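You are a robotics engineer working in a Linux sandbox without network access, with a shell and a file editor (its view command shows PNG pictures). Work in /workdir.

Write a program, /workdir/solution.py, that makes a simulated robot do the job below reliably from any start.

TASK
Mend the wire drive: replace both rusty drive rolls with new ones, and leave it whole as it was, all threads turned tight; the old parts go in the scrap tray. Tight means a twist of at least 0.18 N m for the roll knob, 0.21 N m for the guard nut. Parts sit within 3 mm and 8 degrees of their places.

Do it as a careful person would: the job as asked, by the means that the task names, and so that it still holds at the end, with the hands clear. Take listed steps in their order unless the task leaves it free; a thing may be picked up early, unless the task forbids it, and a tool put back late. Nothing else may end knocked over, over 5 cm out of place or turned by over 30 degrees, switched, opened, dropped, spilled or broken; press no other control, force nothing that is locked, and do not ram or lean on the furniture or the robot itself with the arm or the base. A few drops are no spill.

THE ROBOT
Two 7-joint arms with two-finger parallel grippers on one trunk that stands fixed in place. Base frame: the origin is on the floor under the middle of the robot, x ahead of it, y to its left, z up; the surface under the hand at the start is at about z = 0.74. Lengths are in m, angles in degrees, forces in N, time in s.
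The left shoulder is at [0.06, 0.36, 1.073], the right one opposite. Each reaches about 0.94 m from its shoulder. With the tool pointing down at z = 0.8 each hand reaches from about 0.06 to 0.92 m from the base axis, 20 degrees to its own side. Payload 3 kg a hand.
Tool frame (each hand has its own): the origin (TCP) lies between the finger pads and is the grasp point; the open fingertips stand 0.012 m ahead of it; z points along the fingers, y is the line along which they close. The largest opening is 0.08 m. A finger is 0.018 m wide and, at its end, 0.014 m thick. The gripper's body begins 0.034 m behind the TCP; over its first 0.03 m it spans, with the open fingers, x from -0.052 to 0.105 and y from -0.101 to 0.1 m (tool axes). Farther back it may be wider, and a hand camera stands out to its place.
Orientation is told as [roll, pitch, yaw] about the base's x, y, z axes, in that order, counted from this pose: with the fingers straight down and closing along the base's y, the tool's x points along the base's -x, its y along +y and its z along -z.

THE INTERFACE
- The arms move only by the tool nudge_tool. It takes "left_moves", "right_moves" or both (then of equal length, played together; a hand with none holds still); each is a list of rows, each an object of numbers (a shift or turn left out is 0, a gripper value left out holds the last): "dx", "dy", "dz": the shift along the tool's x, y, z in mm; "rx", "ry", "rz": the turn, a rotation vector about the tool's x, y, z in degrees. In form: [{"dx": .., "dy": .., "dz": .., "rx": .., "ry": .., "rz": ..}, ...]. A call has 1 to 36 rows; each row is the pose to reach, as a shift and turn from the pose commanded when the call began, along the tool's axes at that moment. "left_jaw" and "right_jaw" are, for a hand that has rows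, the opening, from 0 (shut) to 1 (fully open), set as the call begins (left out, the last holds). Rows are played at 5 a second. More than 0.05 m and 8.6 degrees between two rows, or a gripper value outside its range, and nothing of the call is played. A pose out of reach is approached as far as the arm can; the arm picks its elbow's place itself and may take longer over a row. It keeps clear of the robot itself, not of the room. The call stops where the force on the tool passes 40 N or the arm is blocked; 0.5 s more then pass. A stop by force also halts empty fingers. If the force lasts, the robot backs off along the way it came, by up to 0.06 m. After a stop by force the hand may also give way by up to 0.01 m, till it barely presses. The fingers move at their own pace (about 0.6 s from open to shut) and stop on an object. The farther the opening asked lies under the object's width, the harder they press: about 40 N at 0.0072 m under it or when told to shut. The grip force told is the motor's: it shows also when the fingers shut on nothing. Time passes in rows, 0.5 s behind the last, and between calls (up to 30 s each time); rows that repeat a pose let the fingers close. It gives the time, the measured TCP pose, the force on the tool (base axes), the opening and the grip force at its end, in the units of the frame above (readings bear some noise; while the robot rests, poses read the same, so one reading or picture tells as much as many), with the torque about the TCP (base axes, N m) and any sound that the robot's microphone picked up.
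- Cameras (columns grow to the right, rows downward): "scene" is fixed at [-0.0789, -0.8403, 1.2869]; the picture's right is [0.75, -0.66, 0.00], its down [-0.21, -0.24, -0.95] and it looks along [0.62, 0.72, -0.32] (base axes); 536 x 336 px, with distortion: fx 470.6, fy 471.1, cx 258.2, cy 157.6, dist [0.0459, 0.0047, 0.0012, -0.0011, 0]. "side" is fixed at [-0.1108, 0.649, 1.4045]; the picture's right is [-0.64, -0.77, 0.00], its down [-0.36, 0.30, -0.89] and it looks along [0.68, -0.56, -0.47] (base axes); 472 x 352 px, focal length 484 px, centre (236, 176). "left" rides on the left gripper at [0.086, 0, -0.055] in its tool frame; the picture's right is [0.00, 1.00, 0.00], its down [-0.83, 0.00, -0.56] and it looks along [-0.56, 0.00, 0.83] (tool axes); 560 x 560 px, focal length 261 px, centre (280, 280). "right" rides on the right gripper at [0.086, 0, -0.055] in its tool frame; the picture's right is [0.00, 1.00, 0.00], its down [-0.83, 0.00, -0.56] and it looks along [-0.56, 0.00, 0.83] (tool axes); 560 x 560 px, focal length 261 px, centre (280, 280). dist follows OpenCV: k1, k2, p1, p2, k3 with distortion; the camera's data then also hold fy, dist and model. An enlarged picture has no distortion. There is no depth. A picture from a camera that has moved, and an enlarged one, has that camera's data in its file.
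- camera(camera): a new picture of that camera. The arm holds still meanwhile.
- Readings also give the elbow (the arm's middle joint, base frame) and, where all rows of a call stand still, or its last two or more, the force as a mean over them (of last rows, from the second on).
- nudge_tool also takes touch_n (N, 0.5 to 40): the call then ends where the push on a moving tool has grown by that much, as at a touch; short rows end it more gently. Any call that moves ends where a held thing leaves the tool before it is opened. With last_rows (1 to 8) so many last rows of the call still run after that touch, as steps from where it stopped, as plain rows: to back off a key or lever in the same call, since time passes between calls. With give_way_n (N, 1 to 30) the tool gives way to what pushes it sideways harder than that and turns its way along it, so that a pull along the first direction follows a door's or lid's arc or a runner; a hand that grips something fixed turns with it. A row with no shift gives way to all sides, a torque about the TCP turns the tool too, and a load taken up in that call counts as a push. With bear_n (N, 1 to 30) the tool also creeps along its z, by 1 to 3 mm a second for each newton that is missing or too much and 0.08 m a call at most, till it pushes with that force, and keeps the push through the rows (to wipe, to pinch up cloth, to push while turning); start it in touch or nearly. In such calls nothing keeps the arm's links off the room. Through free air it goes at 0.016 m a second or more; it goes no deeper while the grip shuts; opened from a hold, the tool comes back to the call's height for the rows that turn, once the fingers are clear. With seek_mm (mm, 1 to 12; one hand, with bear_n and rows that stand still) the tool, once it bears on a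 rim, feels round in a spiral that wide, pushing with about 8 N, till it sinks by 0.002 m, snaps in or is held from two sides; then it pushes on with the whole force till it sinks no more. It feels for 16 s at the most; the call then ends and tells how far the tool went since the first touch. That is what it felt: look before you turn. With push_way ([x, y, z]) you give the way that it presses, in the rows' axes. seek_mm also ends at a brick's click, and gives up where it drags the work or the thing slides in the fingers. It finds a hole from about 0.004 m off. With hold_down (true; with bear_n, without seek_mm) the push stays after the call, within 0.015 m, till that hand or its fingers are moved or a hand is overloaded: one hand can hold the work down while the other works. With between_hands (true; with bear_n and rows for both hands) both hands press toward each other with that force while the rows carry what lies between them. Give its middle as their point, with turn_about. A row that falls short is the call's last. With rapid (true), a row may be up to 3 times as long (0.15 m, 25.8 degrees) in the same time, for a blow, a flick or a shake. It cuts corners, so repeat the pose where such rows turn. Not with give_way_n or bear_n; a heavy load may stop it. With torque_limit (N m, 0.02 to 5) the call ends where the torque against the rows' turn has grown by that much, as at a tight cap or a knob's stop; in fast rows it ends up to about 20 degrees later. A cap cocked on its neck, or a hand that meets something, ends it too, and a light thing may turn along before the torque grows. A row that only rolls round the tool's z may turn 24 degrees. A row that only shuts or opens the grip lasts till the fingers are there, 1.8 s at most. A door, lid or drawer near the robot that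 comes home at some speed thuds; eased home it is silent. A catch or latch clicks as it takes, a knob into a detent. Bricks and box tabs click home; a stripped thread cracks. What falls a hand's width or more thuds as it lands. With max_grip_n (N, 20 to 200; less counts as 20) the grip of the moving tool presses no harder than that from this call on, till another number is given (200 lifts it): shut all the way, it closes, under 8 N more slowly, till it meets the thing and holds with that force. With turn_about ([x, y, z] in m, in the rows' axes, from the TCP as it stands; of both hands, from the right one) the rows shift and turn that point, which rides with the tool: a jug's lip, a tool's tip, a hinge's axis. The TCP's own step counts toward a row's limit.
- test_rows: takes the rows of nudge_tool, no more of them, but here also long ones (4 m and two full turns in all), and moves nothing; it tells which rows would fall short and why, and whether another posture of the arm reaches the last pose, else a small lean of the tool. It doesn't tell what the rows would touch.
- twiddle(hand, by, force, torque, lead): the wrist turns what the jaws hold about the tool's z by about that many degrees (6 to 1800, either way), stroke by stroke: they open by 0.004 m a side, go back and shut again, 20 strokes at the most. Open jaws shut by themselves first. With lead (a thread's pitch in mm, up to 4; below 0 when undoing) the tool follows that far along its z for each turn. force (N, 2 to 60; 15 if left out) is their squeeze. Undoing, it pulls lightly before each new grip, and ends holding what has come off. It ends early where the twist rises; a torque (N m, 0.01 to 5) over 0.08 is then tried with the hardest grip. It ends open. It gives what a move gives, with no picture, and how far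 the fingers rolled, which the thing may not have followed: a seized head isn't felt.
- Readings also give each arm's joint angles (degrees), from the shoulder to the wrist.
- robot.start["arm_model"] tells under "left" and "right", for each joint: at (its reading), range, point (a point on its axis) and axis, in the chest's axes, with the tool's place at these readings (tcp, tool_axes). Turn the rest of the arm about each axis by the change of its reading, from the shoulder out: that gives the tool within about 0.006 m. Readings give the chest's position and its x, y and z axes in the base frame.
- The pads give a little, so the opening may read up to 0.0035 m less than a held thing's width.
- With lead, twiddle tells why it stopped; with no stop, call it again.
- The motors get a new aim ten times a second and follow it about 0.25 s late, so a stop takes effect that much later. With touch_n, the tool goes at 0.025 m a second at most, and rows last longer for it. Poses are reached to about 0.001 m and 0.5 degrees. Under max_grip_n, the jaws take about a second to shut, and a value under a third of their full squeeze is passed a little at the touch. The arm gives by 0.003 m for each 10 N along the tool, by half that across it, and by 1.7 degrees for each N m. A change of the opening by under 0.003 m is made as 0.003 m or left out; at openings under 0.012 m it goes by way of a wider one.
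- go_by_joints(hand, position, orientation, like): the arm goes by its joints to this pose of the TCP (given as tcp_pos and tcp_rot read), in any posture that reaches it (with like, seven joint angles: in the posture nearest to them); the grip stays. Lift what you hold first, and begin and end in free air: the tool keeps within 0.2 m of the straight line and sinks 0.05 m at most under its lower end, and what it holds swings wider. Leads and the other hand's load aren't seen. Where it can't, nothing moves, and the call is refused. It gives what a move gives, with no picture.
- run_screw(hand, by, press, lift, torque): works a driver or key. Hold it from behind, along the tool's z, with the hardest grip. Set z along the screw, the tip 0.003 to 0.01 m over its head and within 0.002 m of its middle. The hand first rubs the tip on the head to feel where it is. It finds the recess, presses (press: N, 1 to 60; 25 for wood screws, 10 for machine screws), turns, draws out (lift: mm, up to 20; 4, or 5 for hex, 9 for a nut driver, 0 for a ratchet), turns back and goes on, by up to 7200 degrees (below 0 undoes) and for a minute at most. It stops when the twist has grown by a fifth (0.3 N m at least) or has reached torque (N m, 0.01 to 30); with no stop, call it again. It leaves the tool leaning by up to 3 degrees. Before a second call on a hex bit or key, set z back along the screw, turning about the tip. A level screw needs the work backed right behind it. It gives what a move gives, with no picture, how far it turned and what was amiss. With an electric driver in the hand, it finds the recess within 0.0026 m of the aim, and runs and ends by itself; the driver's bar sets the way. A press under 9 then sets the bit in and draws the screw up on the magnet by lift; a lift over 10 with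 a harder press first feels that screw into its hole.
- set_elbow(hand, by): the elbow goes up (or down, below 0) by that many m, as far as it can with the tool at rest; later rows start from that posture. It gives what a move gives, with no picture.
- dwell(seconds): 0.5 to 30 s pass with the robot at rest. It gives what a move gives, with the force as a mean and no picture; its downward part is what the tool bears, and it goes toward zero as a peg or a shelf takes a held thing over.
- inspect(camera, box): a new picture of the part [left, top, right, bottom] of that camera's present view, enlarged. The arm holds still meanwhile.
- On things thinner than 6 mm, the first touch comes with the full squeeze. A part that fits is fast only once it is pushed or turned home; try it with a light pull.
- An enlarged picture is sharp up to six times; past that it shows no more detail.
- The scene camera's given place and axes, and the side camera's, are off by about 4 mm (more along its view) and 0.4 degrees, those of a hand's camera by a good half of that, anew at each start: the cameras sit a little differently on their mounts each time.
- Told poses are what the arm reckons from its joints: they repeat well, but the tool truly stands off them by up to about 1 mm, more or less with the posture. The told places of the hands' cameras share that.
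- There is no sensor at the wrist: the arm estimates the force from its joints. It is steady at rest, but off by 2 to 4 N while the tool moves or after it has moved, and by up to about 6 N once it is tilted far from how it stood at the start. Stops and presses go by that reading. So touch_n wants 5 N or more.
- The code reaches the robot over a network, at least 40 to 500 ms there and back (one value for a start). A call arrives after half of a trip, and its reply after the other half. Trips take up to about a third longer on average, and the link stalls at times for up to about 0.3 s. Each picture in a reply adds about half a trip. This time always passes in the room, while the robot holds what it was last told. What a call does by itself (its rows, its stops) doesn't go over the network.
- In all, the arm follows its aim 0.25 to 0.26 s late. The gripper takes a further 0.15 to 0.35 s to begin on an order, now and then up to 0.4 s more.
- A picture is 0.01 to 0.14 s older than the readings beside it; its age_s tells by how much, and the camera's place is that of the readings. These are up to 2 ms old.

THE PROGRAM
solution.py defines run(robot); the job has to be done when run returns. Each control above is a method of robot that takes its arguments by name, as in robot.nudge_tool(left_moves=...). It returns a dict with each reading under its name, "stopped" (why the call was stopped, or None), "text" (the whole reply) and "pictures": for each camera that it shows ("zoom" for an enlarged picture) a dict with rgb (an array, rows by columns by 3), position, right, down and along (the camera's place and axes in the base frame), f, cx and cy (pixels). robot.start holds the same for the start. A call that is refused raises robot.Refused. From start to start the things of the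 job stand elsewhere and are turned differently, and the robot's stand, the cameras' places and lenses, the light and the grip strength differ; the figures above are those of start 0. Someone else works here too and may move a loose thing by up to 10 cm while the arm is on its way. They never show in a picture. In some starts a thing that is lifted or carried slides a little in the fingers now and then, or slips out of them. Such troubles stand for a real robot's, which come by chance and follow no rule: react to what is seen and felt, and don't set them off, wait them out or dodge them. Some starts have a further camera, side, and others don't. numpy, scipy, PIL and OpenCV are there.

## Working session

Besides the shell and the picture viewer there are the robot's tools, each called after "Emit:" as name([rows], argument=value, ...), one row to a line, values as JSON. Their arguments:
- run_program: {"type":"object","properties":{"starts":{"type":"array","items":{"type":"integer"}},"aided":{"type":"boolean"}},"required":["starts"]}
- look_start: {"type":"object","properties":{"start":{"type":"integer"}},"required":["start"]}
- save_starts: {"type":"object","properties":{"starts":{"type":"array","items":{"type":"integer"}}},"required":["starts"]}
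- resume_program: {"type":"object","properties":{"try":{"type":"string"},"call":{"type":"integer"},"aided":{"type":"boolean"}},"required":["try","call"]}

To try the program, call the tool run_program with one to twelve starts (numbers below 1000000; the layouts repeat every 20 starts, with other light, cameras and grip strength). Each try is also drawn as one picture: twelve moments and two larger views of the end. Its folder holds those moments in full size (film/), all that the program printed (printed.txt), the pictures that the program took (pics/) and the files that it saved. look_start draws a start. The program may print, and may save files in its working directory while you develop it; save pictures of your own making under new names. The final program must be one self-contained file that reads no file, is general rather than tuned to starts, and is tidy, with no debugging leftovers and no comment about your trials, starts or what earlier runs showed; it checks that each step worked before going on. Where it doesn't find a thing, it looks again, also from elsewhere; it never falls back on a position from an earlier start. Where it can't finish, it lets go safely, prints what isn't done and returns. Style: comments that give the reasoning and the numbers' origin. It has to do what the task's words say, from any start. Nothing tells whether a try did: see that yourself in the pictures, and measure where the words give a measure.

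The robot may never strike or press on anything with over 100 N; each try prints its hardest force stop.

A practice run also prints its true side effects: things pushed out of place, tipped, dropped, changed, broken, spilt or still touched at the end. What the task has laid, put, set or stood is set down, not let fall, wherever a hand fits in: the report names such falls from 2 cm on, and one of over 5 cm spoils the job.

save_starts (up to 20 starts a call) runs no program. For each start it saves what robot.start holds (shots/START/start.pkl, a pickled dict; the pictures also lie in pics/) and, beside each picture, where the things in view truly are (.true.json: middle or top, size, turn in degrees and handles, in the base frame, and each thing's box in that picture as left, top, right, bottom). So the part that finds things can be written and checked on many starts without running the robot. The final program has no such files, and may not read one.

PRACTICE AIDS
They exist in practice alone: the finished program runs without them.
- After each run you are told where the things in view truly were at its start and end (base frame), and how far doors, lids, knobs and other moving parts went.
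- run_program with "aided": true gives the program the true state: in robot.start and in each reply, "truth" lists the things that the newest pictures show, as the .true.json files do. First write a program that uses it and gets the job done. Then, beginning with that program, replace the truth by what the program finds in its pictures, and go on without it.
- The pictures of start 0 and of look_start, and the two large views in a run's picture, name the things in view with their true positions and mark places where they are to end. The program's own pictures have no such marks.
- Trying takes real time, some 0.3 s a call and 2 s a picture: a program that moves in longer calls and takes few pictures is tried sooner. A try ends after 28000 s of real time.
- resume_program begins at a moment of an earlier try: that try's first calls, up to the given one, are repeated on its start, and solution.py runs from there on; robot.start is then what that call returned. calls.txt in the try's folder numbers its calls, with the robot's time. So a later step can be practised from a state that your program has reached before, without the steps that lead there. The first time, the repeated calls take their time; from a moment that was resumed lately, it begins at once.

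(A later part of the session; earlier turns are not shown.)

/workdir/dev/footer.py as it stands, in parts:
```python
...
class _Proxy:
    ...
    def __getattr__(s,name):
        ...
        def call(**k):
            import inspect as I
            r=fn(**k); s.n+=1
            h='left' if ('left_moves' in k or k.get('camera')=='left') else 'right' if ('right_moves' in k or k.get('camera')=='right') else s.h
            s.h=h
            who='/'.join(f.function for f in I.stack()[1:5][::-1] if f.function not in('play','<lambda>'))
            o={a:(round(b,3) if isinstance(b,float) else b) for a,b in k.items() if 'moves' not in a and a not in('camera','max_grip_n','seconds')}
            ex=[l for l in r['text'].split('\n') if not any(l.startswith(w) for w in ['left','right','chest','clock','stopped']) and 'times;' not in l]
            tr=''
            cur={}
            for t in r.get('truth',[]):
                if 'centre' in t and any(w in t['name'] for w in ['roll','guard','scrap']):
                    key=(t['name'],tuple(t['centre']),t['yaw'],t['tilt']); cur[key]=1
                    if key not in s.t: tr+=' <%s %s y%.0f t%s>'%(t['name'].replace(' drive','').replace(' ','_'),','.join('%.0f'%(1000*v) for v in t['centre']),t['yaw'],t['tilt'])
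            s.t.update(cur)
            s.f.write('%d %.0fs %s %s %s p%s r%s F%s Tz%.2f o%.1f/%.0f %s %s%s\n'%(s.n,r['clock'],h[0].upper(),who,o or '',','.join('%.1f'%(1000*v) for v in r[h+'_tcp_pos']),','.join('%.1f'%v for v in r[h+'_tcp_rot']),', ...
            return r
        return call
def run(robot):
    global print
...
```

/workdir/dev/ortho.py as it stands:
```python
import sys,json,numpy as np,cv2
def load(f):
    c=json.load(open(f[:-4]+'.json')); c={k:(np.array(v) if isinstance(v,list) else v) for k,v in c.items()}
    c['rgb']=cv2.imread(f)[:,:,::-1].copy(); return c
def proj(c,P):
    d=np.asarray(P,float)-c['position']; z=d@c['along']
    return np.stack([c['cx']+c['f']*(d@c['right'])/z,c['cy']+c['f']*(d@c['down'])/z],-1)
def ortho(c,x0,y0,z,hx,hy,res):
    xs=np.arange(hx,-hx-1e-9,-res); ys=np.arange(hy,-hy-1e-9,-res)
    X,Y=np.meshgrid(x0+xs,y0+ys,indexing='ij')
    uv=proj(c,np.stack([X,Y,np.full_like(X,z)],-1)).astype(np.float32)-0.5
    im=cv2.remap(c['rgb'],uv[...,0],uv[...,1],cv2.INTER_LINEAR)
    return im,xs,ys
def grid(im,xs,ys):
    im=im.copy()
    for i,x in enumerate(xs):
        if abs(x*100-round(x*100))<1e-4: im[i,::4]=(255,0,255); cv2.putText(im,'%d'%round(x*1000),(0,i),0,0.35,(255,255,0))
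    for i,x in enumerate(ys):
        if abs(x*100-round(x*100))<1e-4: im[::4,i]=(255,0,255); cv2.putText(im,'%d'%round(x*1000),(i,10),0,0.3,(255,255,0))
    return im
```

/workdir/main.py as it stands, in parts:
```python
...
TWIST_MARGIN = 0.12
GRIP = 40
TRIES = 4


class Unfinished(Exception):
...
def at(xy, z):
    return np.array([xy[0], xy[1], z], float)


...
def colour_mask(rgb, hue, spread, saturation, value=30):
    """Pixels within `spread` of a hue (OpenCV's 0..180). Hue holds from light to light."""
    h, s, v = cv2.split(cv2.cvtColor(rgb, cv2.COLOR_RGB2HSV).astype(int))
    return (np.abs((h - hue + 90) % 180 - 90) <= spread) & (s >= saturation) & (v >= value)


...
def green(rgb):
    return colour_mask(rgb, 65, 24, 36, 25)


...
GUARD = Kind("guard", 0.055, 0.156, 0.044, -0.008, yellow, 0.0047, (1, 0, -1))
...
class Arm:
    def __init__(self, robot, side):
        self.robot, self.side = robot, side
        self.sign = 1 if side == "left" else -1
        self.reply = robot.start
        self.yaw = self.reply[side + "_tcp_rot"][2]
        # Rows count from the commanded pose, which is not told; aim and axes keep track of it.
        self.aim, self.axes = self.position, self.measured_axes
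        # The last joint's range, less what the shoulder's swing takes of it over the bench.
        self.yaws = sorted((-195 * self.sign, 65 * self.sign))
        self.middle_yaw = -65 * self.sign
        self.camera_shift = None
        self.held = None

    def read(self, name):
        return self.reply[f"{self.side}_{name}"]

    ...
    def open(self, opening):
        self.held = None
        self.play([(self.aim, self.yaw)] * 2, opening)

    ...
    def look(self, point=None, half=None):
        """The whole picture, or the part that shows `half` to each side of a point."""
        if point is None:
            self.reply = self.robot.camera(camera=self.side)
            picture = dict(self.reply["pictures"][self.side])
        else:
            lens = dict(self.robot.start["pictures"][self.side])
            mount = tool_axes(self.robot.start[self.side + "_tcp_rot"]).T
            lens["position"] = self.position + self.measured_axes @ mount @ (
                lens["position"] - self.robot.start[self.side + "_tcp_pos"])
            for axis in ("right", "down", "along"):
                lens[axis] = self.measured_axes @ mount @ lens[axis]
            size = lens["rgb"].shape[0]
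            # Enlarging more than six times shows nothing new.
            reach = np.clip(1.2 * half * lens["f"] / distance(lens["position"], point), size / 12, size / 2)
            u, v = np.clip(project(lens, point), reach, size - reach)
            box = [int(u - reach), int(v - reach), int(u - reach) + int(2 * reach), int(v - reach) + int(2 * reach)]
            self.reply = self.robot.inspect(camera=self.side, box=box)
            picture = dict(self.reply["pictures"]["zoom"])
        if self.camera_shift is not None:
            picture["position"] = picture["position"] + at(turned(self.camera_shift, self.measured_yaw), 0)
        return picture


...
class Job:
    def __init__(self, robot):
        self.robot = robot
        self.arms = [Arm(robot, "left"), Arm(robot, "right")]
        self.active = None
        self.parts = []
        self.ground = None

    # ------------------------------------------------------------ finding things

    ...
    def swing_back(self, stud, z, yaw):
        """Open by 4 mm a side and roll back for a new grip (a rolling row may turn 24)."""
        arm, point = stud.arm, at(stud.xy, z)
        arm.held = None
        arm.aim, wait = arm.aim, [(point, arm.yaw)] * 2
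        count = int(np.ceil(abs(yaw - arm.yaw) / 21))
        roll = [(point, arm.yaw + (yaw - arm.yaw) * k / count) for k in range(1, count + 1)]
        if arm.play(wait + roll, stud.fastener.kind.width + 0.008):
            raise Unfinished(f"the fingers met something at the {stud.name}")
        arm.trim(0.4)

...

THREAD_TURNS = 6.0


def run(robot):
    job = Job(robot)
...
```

```bash
cd /workdir && sed -n 590,815p main.py
```

```text
    def cross_yaw(self, arm):
        """The yaw at which the fingers close across the drive, clear of the post."""
        return nearest_turn(self.along, 180, -90 * arm.sign)

    def use(self, arm):
        """Give the bench to one arm; the other waits out at its own side."""
        if self.active is not arm:
            for other in self.arms:
                if other is not arm:
                    self.rest(other)
            self.active = arm

    def rest(self, arm):
        if arm.aim[2] < TRAVEL + 0.05:
            arm.move(at(arm.aim, TRAVEL + 0.05))
        arm.move(np.array([0.45, 0.45 * arm.sign, BENCH + 0.33]), 0.0)

    def sight(self, arm, part, yaw):
        """Hover over where a part should be; its middle and the picture, or None."""
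        kind = part.kind
        self.use(arm)
        arm.travel(part.xy, part.top + HOVER, yaw, FULL_OPENING if kind is GUARD else kind.width + 0.016)
        picture = arm.look(at(part.xy, part.top), 0.09 if kind is GUARD else 0.04)
        if kind.mark:
            xy = fit_circle(picture, part.xy, part.top, kind.mark, kind.shade, 0.012)
        else:
            found = spot_parts(picture, kind, part.xy, 0.045, part.foot, None)
            xy = min(found, key=lambda xy: distance(xy, part.xy), default=None)
        return None if xy is None else (xy, picture)

    def measure(self, arm, part, yaw):
        """Update a part's place from a close look; tells whether it was there."""
        if arm.camera_shift is None and not self.calibrate(arm, part, yaw):
            return False
        seen = self.sight(arm, part, yaw)
        if seen is None:
            return False
        part.xy, picture = seen
        if part.kind is NEW_ROLL:
            part.direction = square_direction(picture, part.xy, part.top)
        elif part.kind is GUARD:
            direction = guard_direction(picture, part.xy, part.top)
            if direction is None:
                return False
            part.direction = nearest_turn(direction, 180, part.direction)
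        return True

    def calibrate(self, arm, part, yaw):
        """The camera sits a few mm off its told place. That error turns with the hand and
        the part doesn't, so looks at one part under three yaws tell them apart."""
        yaws = np.clip(yaw, arm.yaws[0] + 85, arm.yaws[1] - 85) + arm.sign * np.array([85, 0, -85])
        equations, places = [], []
        for view in yaws:
            seen = self.sight(arm, part, view)
            if seen is None:
                return False
            equations.append(np.hstack([np.eye(2), -turned(np.eye(2), view).T]))
            places.append(seen[0])
        equations, places = np.vstack(equations), np.concatenate(places)
        fit = np.linalg.lstsq(equations, places, rcond=None)[0]
        if np.abs(equations @ fit - places).max() > 0.0015:     # it was moved meanwhile
            return False
        part.xy, arm.camera_shift = fit[:2], fit[2:]
        return True

    def search(self, part):
        """Look for a part that isn't where it was, first near by and then all over the bench."""
        last = part.xy
        places = [last, last + (-0.1, 0.1), last + (-0.1, -0.1)]
        places += [(x, y) for y in (0.0, 0.25, -0.25) for x in (0.5, 0.7)]
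        for place in places:
            arm = min(self.arms, key=lambda arm: (arm.stretch(place) > 0.7 or arm is not self.active,
                                                  arm.stretch(place)))
            shoulder = np.array([SHOULDER[0], SHOULDER[1] * arm.sign])
            place = shoulder + (place - shoulder) * min(1, 0.75 / arm.stretch(place))
            self.use(arm)
            arm.travel(place, BENCH + 0.27, 0.0, FULL_OPENING)
            twins = [p.xy for p in self.parts if p.kind is part.kind and p is not part]
            found = [xy for xy in spot_parts(arm.look(), part.kind, place, 0.3)
                     if all(distance(xy, twin) > 0.02 for twin in twins)]
            if found:
                part.xy, part.foot = min(found, key=lambda xy: distance(xy, last)), BENCH
                return
        raise Unfinished(f"the {part.kind.name} is not to be found")

    # ------------------------------------------------------------ room

    def tops(self, without=None):
        """The ground with the drive, the tray and the loose parts drawn in."""
        ground = self.ground
        tops = ground.tops.copy()
        ground.paint_centred(tops, self.tray, self.tray_direction, *TRAY_SIZE, TRAY_RIM)
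        ground.paint_centred(tops, self.tray, self.tray_direction,
                             TRAY_SIZE[0] - 0.010, TRAY_SIZE[1] - 0.010, TRAY_FLOOR)
        # Along the drive and toward its front: housing and motor, wire guides, idlers, guard, post.
        for box, top in (((-0.118, 0.118, -0.082, 0.046), DECK),
                         ((0.015, 0.065, -0.150, -0.080), DECK),
                         ((-0.128, 0.128, -0.032, 0.022), DECK + 0.030),
                         ((-0.075, 0.075, -0.084, -0.052), DECK + 0.028),
                         ((-0.055, 0.055, -0.015, 0.015), DECK + 0.038),
                         ((-0.008, 0.008, -0.008, 0.008), POST_TOP)):
            ground.paint(tops, self.post.xy, self.along, box, top)
        for part in self.parts:
            if part is not without and (part.loose or part is self.guard):
                ground.paint_centred(tops, part.xy, part.direction, part.kind.length, part.kind.width, part.top)
        return tops

    def grip_yaw(self, arm, part):
        """The yaw with room for the hand; for a new roll, square to its hole if that has room."""
        if part.kind is GUARD:
            return nearest_turn(part.direction, 180, -90 * arm.sign)
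        room = self.ground.clearance(self.tops(part), part.top + part.kind.grip,
                                     hand_boxes(part.kind.width + 0.016))

        def merit(yaw):
            skew = abs(nearest_turn(yaw - part.direction, 90)) if part.kind is NEW_ROLL else 0
            return 1000 * min(room(part.xy, yaw), 0.015) - 0.1 * skew - 0.005 * abs(yaw - self.cross_yaw(arm))
        first = nearest_turn(part.direction, 10, arm.yaws[0] + 5)
        return max(np.arange(first, arm.yaws[1], 10), key=merit)

    def free_spot(self, arm, part, other=None):
        """The nearest bare place (and a yaw) for the held part, in reach of `other` too."""
        kind = part.kind
        spots = np.mgrid[0.38:0.80:0.01, -0.45:0.45:0.01].reshape(2, -1).T
        spots = spots[np.all([a.stretch(spots) < EASY_REACH - 0.02 for a in (arm, other or arm)], axis=0)]
        tops, z = self.tops(part), BENCH + kind.height + kind.grip
        hand = self.ground.clearance(tops, z, hand_boxes(kind.width + 0.025))
        footprint = (-kind.length / 2, kind.length / 2, -kind.width / 2, kind.width / 2, BENCH + 0.004 - z)
        bare = self.ground.clearance(tops, z, [footprint])
        best = (-np.inf,)
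        for yaw in [self.cross_yaw(arm)] + ([] if kind is GUARD else [self.along - 90]):
            # 45 mm of bare bench leaves room for the fingers at this part and at its neighbours.
            merit = (20 * np.minimum(hand(spots, yaw), 0.02) + 10 * np.minimum(bare(spots, yaw), 0.045)
                     - 0.5 * np.linalg.norm(spots - arm.aim[:2], axis=1) - 0.0002 * abs(yaw - arm.yaw))
            merit[(hand(spots, yaw) < 0.006) | (bare(spots, yaw) < 0.012)] = -np.inf
            best = max(best, (merit.max(), tuple(spots[merit.argmax()]), yaw))
        if best[0] == -np.inf:
            raise Unfinished(f"there is no bare place for the {kind.name}")
        return np.array(best[1]), best[2]

    # ------------------------------------------------------------ taking and setting down

    def in_hand(self, arm):
        """Where the held part's mark shows, in the tool's axes, if it is at its usual height."""
        kind = arm.held.kind
        if not kind.mark:
            return np.zeros(2)
        top = arm.position[2] - kind.grip
        picture = arm.look(at(arm.position, top), 0.028)
        xy = fit_circle(picture, arm.position[:2], top, kind.mark, kind.shade, 0.009)
        return None if xy is None else turned(xy - arm.position[:2], -arm.measured_yaw)

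    def has_slid(self, arm):
        """The camera sees the part at a low angle, so 1.5 mm here is under 1 mm of sinking."""
        mark = self.in_hand(arm)
        return mark is None or distance(mark, self.gripped_mark) > 0.0015

    def close_on(self, arm, part, yaw, opening):
        """Come down round a part and shut the fingers; tells whether they hold it."""
        goal = at(part.xy, part.top + part.kind.grip)
        arm.travel(part.xy, max(arm.aim[2], part.top + 0.03), yaw, opening)
        arm.move(at(part.xy, part.top + 0.02))
        if not arm.lower(goal[2], 10):
            arm.settle(goal)
            arm.shut()
            if arm.grips(part.kind):
                return True
            arm.open(opening)
        arm.move(at(arm.aim, part.top + 0.03))
        return False

    def pick_up(self, arm, part):
        """Take a loose part from wherever it is now, with the other arm's help if need be."""
        kind = part.kind
        for _ in range(2 * TRIES):
            taker = arm if arm.stretch(part.xy) < REACH else min(self.arms, key=lambda a: a.stretch(part.xy))
            if taker.stretch(part.xy) > REACH + 0.005:
                raise Unfinished(f"the {kind.name} lies out of reach")
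            expected, yaw = part.xy, self.grip_yaw(taker, part)
            if not self.measure(taker, part, yaw):
                self.search(part)
                continue
            if distance(part.xy, expected) > 0.012:
                continue        # the camera is calibrated for a look from straight above
            yaw = self.grip_yaw(taker, part)
            if abs(yaw - taker.yaw) > 0.2:
                taker.move(taker.aim, yaw)      # at hover height the hand turns freely
            opening = min(FULL_OPENING, kind.width + 0.016)
            if not self.close_on(taker, part, taker.yaw, opening):
                continue
            taker.held = part
            self.gripped_mark = self.in_hand(taker)
            if self.gripped_mark is None:
                taker.open(opening)
                taker.move(at(taker.aim, part.top + 0.03))
                continue
            self.gripped_turn = part.direction - taker.measured_yaw
            part.loose = False
            taker.move(at(taker.aim, part.top + 0.03), step=0.02)
            if taker is arm:
                return
            self.set_aside(taker, arm)
        raise Unfinished(f"the {kind.name} could not be picked up")

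    def set_down(self, arm, xy, yaw, foot):
        """Lower the held part till it touches, let go and rise."""
        part = arm.held
        kind = part.kind
        z = foot + kind.height + kind.grip
        arm.travel(xy, z + 0.015, yaw)
        arm.lower(z - 0.006, 6)
        part.xy, part.foot, part.loose = arm.position[:2], foot, True
        part.direction = arm.measured_yaw + self.gripped_turn
        arm.open(kind.width + (0.020 if kind is GUARD else 0.010))
        arm.move(at(arm.aim, max(part.top, TRAY_RIM) + 0.03))

    def set_aside(self, arm, other=None):
        self.set_down(arm, *self.free_spot(arm, arm.held, other), BENCH)

    def persist(self, part, step):
        """Run a step that carries a part, and again whenever the part falls or isn't got home."""
        for _ in range(2 * TRIES):
            try:
                if step():
                    return
                if self.active.held:
```

View /workdir/start0/pics/000_scene.png

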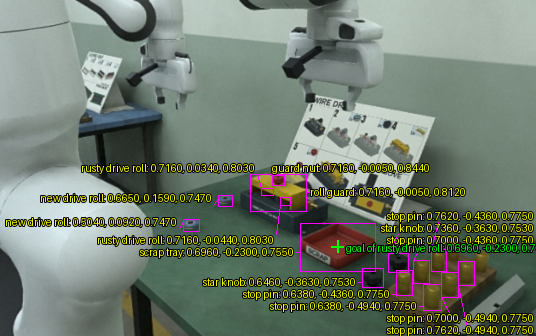

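```bash
cd /workdir && sed -n 338,351p main.py && cat dev/t_fine.py | head -60
```

```text
        self.aim, self.yaw = np.array(poses[-1][0], float), poses[-1][1]
        self.axes = tool_axes((0, 0, self.yaw))
        stopped = self.reply["stopped"]
        if stopped and "row's line" in stopped and distance(start, self.aim) > 0:
            way = (self.aim - start) / distance(start, self.aim)
            self.aim = start + way * (way @ (self.position - start))
        elif stopped or "bear_n" in options or distance(self.position, self.aim) > 0.012:
            self.trim()
            self.yaw = self.measured_yaw
        if self.held and opening is None and not self.grips(self.held.kind):
            raise Dropped()
        return stopped

    def line(self, point, yaw=None, step=0.04, turn_step=8.0):
import sys,json,time; sys.path.insert(0,'.'); sys.path.insert(0,'dev')
from main import *
from ortho import load
for f,x,y,z,k in [('002_start0/pics/013_zoom.png',0.716,-0.005,0.854,NUT),('008_start0/pics/114_zoom.png',0.640,0.248,0.756,KNOB),('008_start0/pics/137_zoom.png',0.665,0.159,0.754,NEW_ROLL),('005_start0/pics/043_left.png',0.579,-0.021,0.784,GUARD),('005_start0/pics/047_zoom.png',0.716,0.034,0.826,KNOB),('005_start0/pics/053_zoom.png',0.716,-0.044,0.826,KNOB),('005_start0/pics/022_zoom.png',0.716,-0.005,0.902,NUT),('008_start0/pics/109_zoom.png',0.64,0.249,0.8845,KNOB),('009_start0/pics/158_zoom.png',0.716,0.034,0.836,NEW_ROLL),('005_start0/pics/037_left.png',0.716,-0.006,0.908,GUARD)]:
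    c=load('runs/'+f); t=time.time(); r=fit_circle(c,np.array([x,y]),z,k.mark,k.shade,0.012)
    print(k.name,None if r is None else np.round((r-[x,y])*1000,2),round(time.time()-t,2), square_direction(c,r,z) if k is NEW_ROLL else guard_direction(c,r,z) if k is GUARD else '')
c=load('runs/002_start0/pics/012_left.png'); print(guard_direction(c,np.array([0.716,-0.005]),0.834))
g=Ground([load('runs/012_start15/pics/003_left.png'),load('runs/012_start15/pics/004_right.png')])
cv2.imwrite('v/m.png',np.clip((g.tops-BENCH)*4000,0,255).astype(np.uint8)[::-1,::-1][150:550])
```

```bash
cd /workdir && python - <<'E'
s=open('main.py').read()
s=s.replace("""

THREAD_TURNS = 6.0
""","")
s=s.replace("GRIP = 40\nTRIES = 4\n","GRIP = 40\nTRIES = 4\nTHREAD_TURNS = 6.0\n")
s=s.replace("return colour_mask(rgb, 65, 24, 36, 25)","return colour_mask(rgb, 63, 20, 40, 25)")
s=s.replace("        self.middle_yaw = -65 * self.sign\n","")
s=s.replace("        arm.aim, wait = arm.aim, [(point, arm.yaw)] * 2\n","        wait = [(point, arm.yaw)] * 2\n")
s=s.replace("picture = arm.look(at(part.xy, part.top), 0.09 if kind is GUARD else 0.04)","picture = arm.look(at(part.xy, part.top), 0.09 if kind is GUARD else 0.042)")
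s=s.replace("kind.mark, kind.shade, 0.012)\n        else","kind.mark, kind.shade, 0.018)\n        else")
s=s.replace("        self.ground = None\n","        self.ground = None\n        self.gripped_mark, self.gripped_turn = None, 0.0\n")
open('main.py','w').write(s)
E
tail -18 main.py; cat main.py dev/footer.py > solution.py; python -c "import solution"
```

```text
                    arm.open(arm.read("opening") + 0.008)
                arm.held = None
                self.rest(arm)
            except (Unfinished, self.robot.Refused) as trouble:
                print(f"The {arm.side} hand could not draw back: {trouble}")


def run(robot):
    job = Job(robot)
    steps = job.steps()
    try:
        while steps:
            steps[0][1]()
            print("Done:", steps.pop(0)[0])
    except (Unfinished, robot.Refused) as trouble:
        print(f"Stopped: {trouble}.")
        print("Not done:", "; ".join(what for what, _ in steps))
    job.stand_clear()
```

Emit:
run_program(starts=[0], aided=true)

```text
start 0: the program crashed; ended at 2 s after 3 calls; force stops 0; side effects: none; picture: runs/013_start0/film.png
truly, at the start (base frame, m): new drive roll middle [0.665, 0.159, 0.747], turned -159.0 degrees; new drive roll middle [0.504, 0.092, 0.747], turned 149.0 degrees; roll guard middle [0.716, -0.005, 0.812], turned -90.0 degrees; guard nut middle [0.716, -0.005, 0.844], turned -90.0 degrees; rusty drive roll middle [0.716, 0.034, 0.803], turned -90.0 degrees; rusty drive roll middle [0.716, -0.044, 0.803], turned -90.0 degrees; scrap tray top [0.696, -0.23, 0.744], turned -90.0 degrees; star knob middle [0.646, -0.363, 0.753], turned -90.0 degrees; stop pin middle [0.638, -0.436, 0.775], turned -90.0 degrees; stop pin middle [0.7, -0.436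, 0.775], turned -90.0 degrees; scrap tray middle [0.696, -0.23, 0.755], turned -90.0 degrees; star knob middle [0.736, -0.363, 0.753], turned -90.0 degrees; stop pin middle [0.638, -0.494, 0.775], turned -90.0 degrees; stop pin middle [0.762, -0.436, 0.775], turned -90.0 degrees; stop pin middle [0.7, -0.494, 0.775], turned -90.0 degrees; stop pin middle [0.762, -0.494, 0.775], turned -90.0 degrees
truly, at the end (base frame, m): new drive roll middle [0.665, 0.159, 0.747], turned -159.0 degrees; new drive roll middle [0.504, 0.092, 0.747], turned 149.0 degrees; roll guard middle [0.716, -0.005, 0.812], turned -90.0 degrees; guard nut middle [0.716, -0.005, 0.844], turned -90.0 degrees; rusty drive roll middle [0.716, 0.034, 0.803], turned -90.0 degrees; rusty drive roll middle [0.716, -0.044, 0.803], turned -90.0 degrees; scrap tray top [0.696, -0.23, 0.744], turned -90.0 degrees; scrap tray middle [0.696, -0.23, 0.755], turned -90.0 degrees; star knob middle [0.646, -0.363, 0.753], turned -90.0 degrees; stop pin middle [0.638, -0.436, 0.775], turned -90.0 degrees; star knob middle [0.736, -0.363, 0.753], turned -90.0 degrees; stop pin middle [0.7, -0.436, 0.775], turned -90.0 degrees
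real 2
Traceback (most recent call last):
  File "solution.py", line 1171, in run
    try: _run(p)
         ~~~~^^^
  File "solution.py", line 1115, in run
    steps[0][1]()
    ~~~~~~~~~~~^^
  File "solution.py", line 532, in survey
    picture = arm.look()
  File "solution.py", line 419, in look
    self.reply = self.robot.camera(camera=self.side)
                 ~~~~~~~~~~~~~~~~~^^^^^^^^^^^^^^^^^^
  File "solution.py", line 1145, in call
    s.f.write('%d %.0fs %s %s %s p%s r%s F%s Tz%.2f o%.1f/%.0f %s %s%s\n'%(s.n,r['clock'],h[0].upper(),who,o or '',','.join('%.1f'%(1000*v) for v in r[h+'_tcp_pos']),','.join('%.1f'%v for v in r[h+'_tcp_rot']),','.join('%.0f'%v for v in r[h+'_wrist_force']),r[h+'_wrist_torque'][2],1000*r[h+'_opening'],r[h+'_grasp_force'],('STOP['+r['stopped'][:400].replace('the commanded pose','cp').replace('the force on the tool changed by as much as was asked; cp now lies on the row\'s line, as far along as the tool got','touch')+']') if r['stopped'] else '',ex or '',tr)); s.f.flush()
                                                                               ~^^^^^^^^^
KeyError: 'clock'
```

```bash
cd /workdir && python - <<'E'
s=open('main.py').read()
s=s.replace("""            self.reply = self.robot.camera(camera=self.side)
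            picture = dict(self.reply["pictures"][self.side])
""","""            picture = dict(self.robot.camera(camera=self.side)["pictures"][self.side])
""")
s=s.replace("""            self.reply = self.robot.inspect(camera=self.side, box=box)
            picture = dict(self.reply["pictures"]["zoom"])
""","""            picture = dict(self.robot.inspect(camera=self.side, box=box)["pictures"]["zoom"])
""")
open('main.py','w').write(s)
s=open('dev/footer.py').read()
s=s.replace("""            s.t.update(cur)
""","""            s.t.update(cur)
            if 'clock' not in r:
                s.f.write('%d %s %s %s%s\\n'%(s.n,h[0].upper(),who,name,tr)); s.f.flush(); return r
""")
open('dev/footer.py','w').write(s)
E
cat main.py dev/footer.py > solution.py; python -c "import solution"
```

```text
(no output)
```

Emit:
run_program(starts=[0], aided=true)

```text
start 0: the program ran to its end; ended at 532 s after 318 calls; force stops 0; side effects: none; picture: runs/014_start0/film.png
truly, at the start (base frame, m): new drive roll middle [0.665, 0.159, 0.747], turned -159.0 degrees; new drive roll middle [0.504, 0.092, 0.747], turned 149.0 degrees; roll guard middle [0.716, -0.005, 0.812], turned -90.0 degrees; guard nut middle [0.716, -0.005, 0.844], turned -90.0 degrees; rusty drive roll middle [0.716, 0.034, 0.803], turned -90.0 degrees; rusty drive roll middle [0.716, -0.044, 0.803], turned -90.0 degrees; scrap tray top [0.696, -0.23, 0.744], turned -90.0 degrees; star knob middle [0.646, -0.363, 0.753], turned -90.0 degrees; stop pin middle [0.638, -0.436, 0.775], turned -90.0 degrees; stop pin middle [0.7, -0.436, 0.775], turned -90.0 degrees; scrap tray middle [0.696, -0.23, 0.755], turned -90.0 degrees; star knob middle [0.736, -0.363, 0.753], turned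 -90.0 degrees; stop pin middle [0.638, -0.494, 0.775], turned -90.0 degrees; stop pin middle [0.762, -0.436, 0.775], turned -90.0 degrees; stop pin middle [0.7, -0.494, 0.775], turned -90.0 degrees; stop pin middle [0.762, -0.494, 0.775], turned -90.0 degrees
truly, at the end (base frame, m): new drive roll middle [0.665, 0.159, 0.747], turned -159.0 degrees; new drive roll middle [0.505, 0.091, 0.747], turned 149.0 degrees; roll guard middle [0.511, -0.052, 0.762], turned -90.0 degrees; roll knob middle [0.608, 0.076, 0.748], turned -102.0 degrees; roll knob middle [0.61, -0.08, 0.748], turned -133.0 degrees; guard nut middle [0.601, -0.001, 0.75], turned -2.0 degrees; rusty drive roll middle [0.666, -0.232, 0.751], turned -155.0 degrees; rusty drive roll middle [0.729, -0.232, 0.751], turned -93.0 degrees; scrap tray top [0.702, -0.23, 0.744], turned -90.0 degrees; stop pin middle [0.638, -0.436, 0.775], turned -90.0 degrees; stop pin middle [0.638, -0.494, 0.775], turned -90.0 degrees; star knob middle [0.646, -0.363, 0.753], turned -90.0 degrees; stop pin middle [0.7, -0.436, 0.775], turned -90.0 degrees; stop pin middle [0.7, -0.494, 0.775], turned -90.0 degrees; stop pin middle [0.762, -0.436, 0.775], turned -90.0 degrees; stop pin middle [0.762, -0.494, 0.775], turned -90.0 degrees
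The guard nut came off the post after 6.2 turns.
The roll knob came off the left shaft after 6.3 turns.
The roll knob slipped out of the right hand; looking for it.
The roll knob came off the right shaft after 6.3 turns.
Stopped: the new roll could not be picked up.
Not done: fit the right new roll; fit the left new roll; screw on the left knob; screw on the right knob; put back the guard; screw on the guard nut
real 385
```

```bash
cd /workdir && cut -c1-260 runs/014_start0/log.txt | sed -n 1,110p
```

```text
1 1s R run/survey/move {'right_jaw': 1.0} p539.6,-180.3,1100.3 r-0.1,-0.1,-0.1 F1,0,2 Tz0.02 o80.0/0   <new_roll 665,159,747 y-159 t0> <new_roll 504,92,747 y149 t0> <roll_guard 716,-5,812 y-90 t0> <guard_nut 716,-5,844 y-90 t0> <rusty_roll 716,34,803 y-90 t0> 
2 2s L run/survey/move {'left_jaw': 1.0} p540.4,179.8,1100.3 r0.0,0.1,0.0 F-1,-1,-0 Tz-0.14 o80.0/0  
3 L run/run/survey/look camera
4 R run/run/survey/look camera
5 5s R use/rest/move  p449.9,-450.8,1070.6 r0.2,-0.1,0.1 F-2,1,0 Tz-0.05 o80.0/0  
6 7s L sight/travel/move {'left_jaw': 0.6} p723.6,0.9,954.8 r-0.1,0.3,-4.8 F-1,-0,1 Tz-0.17 o48.0/0  
7 L cal/calibrate/sight/look inspect
8 10s L sight/travel/move {'left_jaw': 0.6} p724.0,1.4,953.4 r0.0,0.3,-90.2 F-2,-1,0 Tz0.02 o48.0/0  
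9 L cal/calibrate/sight/look inspect
10 13s L sight/travel/move {'left_jaw': 0.6} p724.8,1.6,954.0 r0.2,-0.2,-175.1 F-1,-0,-0 Tz-0.04 o48.0/0  
11 L cal/calibrate/sight/look inspect
## calib left True [-0.00142187 -0.00137361] [ 0.71561985 -0.00457573]
12 16s L sight/travel/move {'left_jaw': 0.6} p715.5,-5.2,954.3 r0.1,-0.1,-89.9 F-2,0,0 Tz-0.11 o48.0/0  
13 L me/measure/sight/look inspect
## measure guard nut True [716.1  -3.9] dir 0.0
14 L run/survey/plan_work/look inspect
## Done: find the parts
15 17s L sight/travel/move {'left_jaw': 0.6} p716.4,-3.6,953.9 r0.0,-0.2,-90.0 F-2,0,1 Tz-0.11 o48.0/0  
16 L me/measure/sight/look inspect
## measure guard nut True [715.7  -5. ] dir 0.0
17 20s L close_on/travel/move {'left_jaw': 0.525} p715.9,-4.4,954.1 r0.1,0.2,-169.8 F-1,-1,-0 Tz-0.18 o41.9/0  
18 21s L unscrew/close_on/move  p715.5,-4.9,873.6 r0.1,0.1,-169.5 F-2,-1,1 Tz0.08 o41.9/0  
19 24s L unscrew/close_on/lower {'touch_n': 10} p715.7,-4.8,851.2 r0.1,0.2,-169.6 F-1,-1,2 Tz0.15 o41.9/0  
20 26s L unscrew/close_on/shut {'left_jaw': 0.0} p715.7,-4.9,851.3 r0.1,0.2,-169.5 F-0,-2,2 Tz0.18 o32.0/40  
21 27s L un/unscrew/shut {'left_jaw': 0.0} p715.7,-4.9,851.3 r0.1,0.2,-169.4 F-1,-1,2 Tz0.22 o32.0/40  
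22 29s L take_off_fastener/un/unscrew {'left_jaw': 0.0} p715.4,-4.8,851.8 r0.1,0.2,-9.5 F1,-1,-7 Tz0.09 o31.7/39   <guard_nut 716,-5,844 y67 t0>
23 32s L un/unscrew/swing_back {'left_jaw': 0.5} p716.3,-4.8,851.2 r-0.1,0.1,-170.1 F-1,-1,1 Tz-0.05 o39.7/0  
24 33s L un/unscrew/shut {'left_jaw': 0.0} p715.4,-5.2,851.0 r-0.1,0.1,-169.8 F-1,0,1 Tz-0.17 o32.6/40  
25 36s L take_off_fastener/un/unscrew {'left_jaw': 0.0} p715.6,-4.9,851.9 r0.0,0.0,-9.5 F-1,-2,-6 Tz-0.21 o32.3/41   <guard_nut 716,-5,845 y-133 t0>
26 38s L un/unscrew/swing_back {'left_jaw': 0.5} p715.7,-4.8,852.3 r-0.2,0.0,-169.8 F-2,-0,1 Tz-0.02 o40.3/0  
27 41s L take_off_fastener/un/unscrew {'left_jaw': 0.0} p715.4,-5.0,852.5 r0.1,0.0,-9.3 F-1,-1,-6 Tz-0.08 o32.3/40   <guard_nut 716,-5,846 y28 t0>
28 44s L un/unscrew/swing_back {'left_jaw': 0.5} p716.2,-4.7,852.5 r0.0,0.0,-169.9 F-1,-0,-0 Tz0.02 o40.3/0  
29 46s L take_off_fastener/un/unscrew {'left_jaw': 0.0} p715.7,-5.0,853.2 r0.0,0.0,-9.3 F0,-0,-5 Tz0.03 o31.7/40   <guard_nut 716,-5,846 y-172 t0>
30 49s L un/unscrew/swing_back {'left_jaw': 0.5} p715.0,-4.5,853.0 r0.1,-0.1,-169.8 F-2,-0,0 Tz-0.15 o39.7/0   <guard_nut 716,-5,846 y-173 t0>
31 52s L take_off_fastener/un/unscrew {'left_jaw': 0.0} p715.8,-5.3,854.1 r0.0,0.0,-9.4 F-1,-3,-6 Tz-0.15 o32.3/40   <guard_nut 716,-5,847 y-13 t0>
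32 54s L un/unscrew/swing_back {'left_jaw': 0.5} p715.9,-5.4,854.0 r0.0,0.1,-169.7 F-2,-1,1 Tz-0.12 o40.3/0  
33 57s L take_off_fastener/un/unscrew {'left_jaw': 0.0} p715.3,-5.1,855.1 r0.2,0.1,-9.2 F-1,-0,-5 Tz-0.09 o32.3/40   <guard_nut 716,-5,847 y148 t0>
34 60s L un/unscrew/swing_back {'left_jaw': 0.5} p715.7,-5.0,854.9 r-0.1,0.0,-169.8 F-1,-2,0 Tz-0.02 o40.3/0  
35 63s L take_off_fastener/un/unscrew {'left_jaw': 0.0} p715.3,-5.1,855.4 r-0.1,0.1,-9.2 F0,-1,-5 Tz-0.10 o31.7/41   <guard_nut 716,-5,848 y-52 t0>
36 66s L un/unscrew/swing_back {'left_jaw': 0.5} p715.6,-4.9,855.2 r0.0,0.1,-169.7 F-1,-0,-0 Tz-0.17 o39.7/0  
37 68s L take_off_fastener/un/unscrew {'left_jaw': 0.0} p715.4,-5.1,855.7 r0.0,-0.1,-9.1 F1,-2,-5 Tz-0.07 o32.6/39   <guard_nut 716,-5,848 y108 t0>
38 71s L un/unscrew/swing_back {'left_jaw': 0.5} p715.6,-5.2,855.2 r-0.1,-0.1,-169.7 F-1,-1,-0 Tz-0.22 o40.6/0  
39 74s L take_off_fastener/un/unscrew {'left_jaw': 0.0} p715.5,-5.1,855.9 r-0.1,0.0,-9.3 F-0,-4,-7 Tz-0.14 o32.3/40   <guard_nut 716,-5,849 y-92 t0>
40 77s L un/unscrew/swing_back {'left_jaw': 0.5} p715.4,-5.2,855.5 r0.0,0.0,-169.7 F-2,-0,0 Tz-0.07 o40.3/0  
41 80s L take_off_fastener/un/unscrew {'left_jaw': 0.0} p715.6,-5.1,856.0 r0.0,0.0,-9.0 F-1,-4,-6 Tz-0.12 o31.7/40   <guard_nut 716,-5,849 y68 t0>
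42 82s L un/unscrew/swing_back {'left_jaw': 0.5} p716.2,-4.2,856.7 r-0.1,-0.1,-169.9 F-0,-1,0 Tz0.06 o39.7/0  
43 85s L take_off_fastener/un/unscrew {'left_jaw': 0.0} p714.8,-4.9,857.5 r0.0,-0.1,-8.9 F-5,0,-2 Tz-0.01 o32.6/40   <guard_nut 716,-5,850 y-132 t0>
44 88s L un/unscrew/swing_back {'left_jaw': 0.5} p715.6,-5.4,856.5 r0.0,0.2,-169.8 F1,-1,-0 Tz-0.12 o40.6/0  
45 90s L take_off_fastener/un/unscrew {'left_jaw': 0.0} p715.2,-5.2,857.3 r0.0,-0.1,-9.1 F-4,-1,-5 Tz-0.11 o32.3/40   <guard_nut 716,-5,851 y28 t0>
46 93s L un/unscrew/swing_back {'left_jaw': 0.5} p715.9,-4.5,857.3 r0.0,0.1,-169.5 F-1,-2,1 Tz0.09 o40.3/0  
47 96s L take_off_fastener/un/unscrew {'left_jaw': 0.0} p715.3,-4.9,858.9 r0.0,0.1,-9.0 F-4,-2,-6 Tz-0.01 o31.7/40   <guard_nut 716,-5,851 y-172 t0>
48 98s L un/unscrew/swing_back {'left_jaw': 0.5} p716.1,-4.8,858.7 r0.1,0.0,-169.5 F0,-0,1 Tz-0.03 o39.7/0  
49 101s L take_off_fastener/un/unscrew {'left_jaw': 0.0} p716.0,-5.1,862.4 r-0.5,0.1,-9.5 F-2,-0,-1 Tz-0.10 o32.6/40   <guard_nut 717,-5,855 y-12 t2>
50 102s L un/unscrew/lifts_off  p715.7,-5.2,865.6 r-0.4,0.1,-9.7 F-2,-0,-1 Tz-0.15 o32.6/40   <guard_nut 717,-5,858 y-13 t2>
## The guard nut came off the post after 6.2 turns.
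## felt axis [715.7  -5. ] along 90.30
51 103s L set_down/travel/move  p715.5,-5.1,900.6 r-0.3,0.1,-9.1 F-0,-2,-1 Tz-0.19 o32.6/40   <guard_nut 716,-5,893 y-12 t2>
52 105s L set_down/travel/move  p600.7,-1.5,900.1 r0.0,0.2,0.5 F-1,-0,-0 Tz0.02 o32.6/40   <guard_nut 601,-2,892 y-2 t2>
53 107s L set_down/travel/move  p599.8,-1.5,772.5 r0.0,0.1,0.5 F-1,-1,-1 Tz-0.08 o32.6/40   <guard_nut 600,-2,765 y-2 t2>
54 109s L set_aside/set_down/lower {'touch_n': 6} p600.4,-1.1,758.2 r0.0,0.2,0.5 F-2,-1,1 Tz0.23 o32.6/40 STOP[stopped in row 9 (left hand): touch]  <guard_nut 601,-1,750 y-2 t2>
55 111s L set_aside/set_down/open {'left_jaw': 0.525} p600.4,-1.1,758.2 r0.0,0.2,0.5 F-2,-1,1 Tz0.23 o42.6/0   <guard_nut 601,-1,750 y-2 t0>
56 112s L set_aside/set_down/move  p600.3,-1.0,799.5 r0.0,0.2,0.5 F-1,-1,1 Tz-0.19 o42.6/0  
## Done: take off the guard nut
57 113s L close_on/travel/move  p599.8,-0.8,899.5 r-0.1,0.1,0.5 F-2,-2,-0 Tz-0.26 o42.6/0  
58 116s L close_on/travel/move {'left_jaw': 0.838} p715.8,-4.5,899.6 r-0.1,-0.3,-89.6 F-2,-1,1 Tz0.01 o67.5/0  
59 117s L close_on/travel/move {'left_jaw': 0.838} p715.9,-5.6,863.8 r0.0,-0.3,-89.4 F-1,-2,1 Tz-0.05 o67.5/0  
60 118s L lift_off/close_on/move  p715.7,-5.5,854.0 r0.0,-0.3,-89.4 F-0,-1,0 Tz0.03 o67.5/0  
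61 121s L lift_off/close_on/lower {'touch_n': 10} p715.6,-5.2,825.3 r-0.1,-0.3,-89.4 F-1,-1,1 Tz0.06 o67.5/0  
62 123s L lift_off/close_on/shut {'left_jaw': 0.0} p715.7,-5.2,825.4 r0.0,-0.3,-89.4 F-2,-1,2 Tz0.08 o55.0/40  
63 124s L set_down/travel/move  p715.9,-5.0,899.0 r-0.2,-0.2,-89.4 F-0,-2,-2 Tz-0.17 o55.0/41   <roll_guard 716,-5,886 y-90 t0>
64 126s L set_down/travel/move  p510.1,-51.2,901.1 r0.0,-0.2,-89.4 F-1,-0,-2 Tz-0.12 o55.0/39   <roll_guard 510,-51,887 y-90 t0>
65 127s L set_down/travel/move  p510.0,-51.0,791.2 r0.0,-0.3,-89.4 F-0,-1,-1 Tz0.04 o54.7/40   <roll_guard 510,-51,778 y-90 t0>
66 130s L set_aside/set_down/lower {'touch_n': 6} p510.5,-51.7,775.5 r0.0,-0.2,-89.4 F-1,-0,1 Tz0.22 o55.0/40 STOP[stopped in row 11 (left hand): touch]  <roll_guard 511,-52,762 y-90 t0>
67 131s L set_aside/set_down/open {'left_jaw': 0.938} p510.5,-51.8,775.5 r0.0,-0.2,-89.4 F-1,-0,0 Tz0.20 o74.9/0  
68 132s L set_aside/set_down/move  p510.0,-51.3,813.4 r-0.1,-0.2,-89.4 F-0,-1,-1 Tz-0.13 o74.9/0  
## Done: take off the guard
69 134s L use/rest/move  p510.6,-50.2,949.8 r-0.1,-0.2,-89.4 F0,-1,0 Tz-0.18 o74.9/0  
70 138s L use/rest/move  p448.2,448.0,1068.4 r0.0,0.1,0.4 F-1,-0,0 Tz-0.18 o74.9/0  
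71 139s L use/rest/move  p449.6,451.2,1069.5 r0.0,0.1,-0.1 F-1,-2,-0 Tz-0.14 o74.9/0  
72 143s R sight/travel/move {'right_jaw': 0.525} p715.5,35.7,926.1 r0.0,0.1,5.3 F-2,-1,1 Tz-0.11 o41.9/0  
73 R cal/calibrate/sight/look inspect <roll_knob 716,34,818 y-90 t0>
74 146s R sight/travel/move {'right_jaw': 0.525} p715.8,35.0,926.0 r-0.1,0.2,90.4 F0,-1,2 Tz-0.12 o41.9/0  
75 R cal/calibrate/sight/look inspect
76 149s R sight/travel/move {'right_jaw': 0.525} p716.4,35.1,926.4 r-0.2,-0.1,175.5 F0,-0,3 Tz-0.09 o41.9/0  
77 R cal/calibrate/sight/look inspect
## calib right True [0.00037147 0.00039404] [0.71583243 0.03369443]
78 152s R sight/travel/move {'right_jaw': 0.525} p715.7,34.3,926.6 r0.1,-0.2,89.9 F0,1,1 Tz0.17 o41.9/0  
79 R me/measure/sight/look inspect
## measure roll knob True [716.1  33.4] dir 0.0
80 154s R close_on/travel/move {'right_jaw': 0.45} p716.3,33.4,926.5 r0.2,0.0,30.2 F-1,-0,1 Tz-0.17 o35.8/0  
81 155s R unscrew/close_on/move  p716.4,33.4,847.2 r0.2,0.0,30.4 F0,0,1 Tz0.02 o35.8/0  
82 158s R unscrew/close_on/lower {'touch_n': 10} p716.5,33.2,826.3 r0.2,0.0,30.4 F0,-1,3 Tz0.12 o35.8/0  
83 158s R unscrew/close_on/settle  p715.7,33.4,825.9 r-0.3,-0.1,30.4 F0,1,3 Tz0.03 o35.8/0  
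84 159s R unscrew/close_on/settle  p716.7,33.6,826.5 r0.2,0.0,29.9 F-1,1,3 Tz0.08 o35.8/0  
85 160s R unscrew/close_on/settle  p716.6,33.4,826.2 r0.2,0.1,30.4 F-1,0,2 Tz0.01 o35.8/0  
86 162s R unscrew/close_on/shut {'right_jaw': 0.0} p716.0,33.8,825.5 r0.2,0.1,30.5 F-1,0,2 Tz-0.02 o25.9/40  
87 162s R un/unscrew/shut {'right_jaw': 0.0} p716.0,33.8,825.5 r0.1,0.1,30.4 F-1,0,2 Tz-0.06 o25.9/40  
88 165s R take_off_fastener/un/unscrew {'right_jaw': 0.0} p716.0,33.8,825.8 r0.1,0.2,150.6 F-0,2,-3 Tz-0.12 o25.9/39   <roll_knob 716,34,818 y30 t0>
89 167s R un/unscrew/swing_back {'right_jaw': 0.425} p715.5,33.5,825.9 r0.0,0.0,30.1 F1,0,1 Tz0.00 o33.9/0  
90 168s R un/unscrew/shut {'right_jaw': 0.0} p715.5,33.5,825.8 r0.0,0.0,30.4 F0,-1,1 Tz-0.06 o25.9/40  
91 170s R take_off_fastener/un/unscrew {'right_jaw': 0.0} p716.7,33.4,826.3 r0.0,0.2,151.0 F4,-0,-3 Tz-0.04 o25.9/40   <roll_knob 716,34,819 y151 t0>
92 172s R un/unscrew/swing_back {'right_jaw': 0.425} p716.5,33.6,827.1 r0.0,-0.1,30.3 F0,1,1 Tz0.06 o33.9/0  
93 174s R un/unscrew/shut {'right_jaw': 0.0} p716.1,33.8,826.9 r0.0,-0.1,30.6 F2,1,2 Tz-0.07 o25.6/40  
94 176s R take_off_fastener/un/unscrew {'right_jaw': 0.0} p716.0,33.9,827.2 r0.0,0.0,150.7 F1,0,-4 Tz-0.22 o25.6/40   <roll_knob 716,34,819 y-89 t0>
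95 178s R un/unscrew/swing_back {'right_jaw': 0.425} p715.6,33.8,826.5 r-0.1,0.2,30.0 F0,-0,2 Tz-0.13 o33.6/0  
96 180s R take_off_fastener/un/unscrew {'right_jaw': 0.0} p716.2,33.5,827.1 r-0.2,0.2,151.0 F2,-2,-1 Tz0.06 o25.9/40   <roll_knob 716,34,819 y31 t0>
97 183s R un/unscrew/swing_back {'right_jaw': 0.425} p716.0,34.3,827.6 r0.0,-0.2,30.5 F1,1,1 Tz-0.09 o33.9/0  
98 185s R take_off_fastener/un/unscrew {'right_jaw': 0.0} p715.9,34.0,828.1 r0.0,0.1,150.5 F1,-0,-4 Tz-0.08 o25.6/40   <roll_knob 716,34,820 y150 t0>
99 187s R un/unscrew/swing_back {'right_jaw': 0.425} p716.4,34.4,828.4 r0.2,0.2,30.1 F1,0,2 Tz-0.09 o33.6/0  
100 189s R take_off_fastener/un/unscrew {'right_jaw': 0.0} p715.5,34.2,828.4 r-0.1,0.2,150.8 F0,3,-4 Tz-0.15 o25.6/40   <roll_knob 716,34,820 y-89 t0>
```

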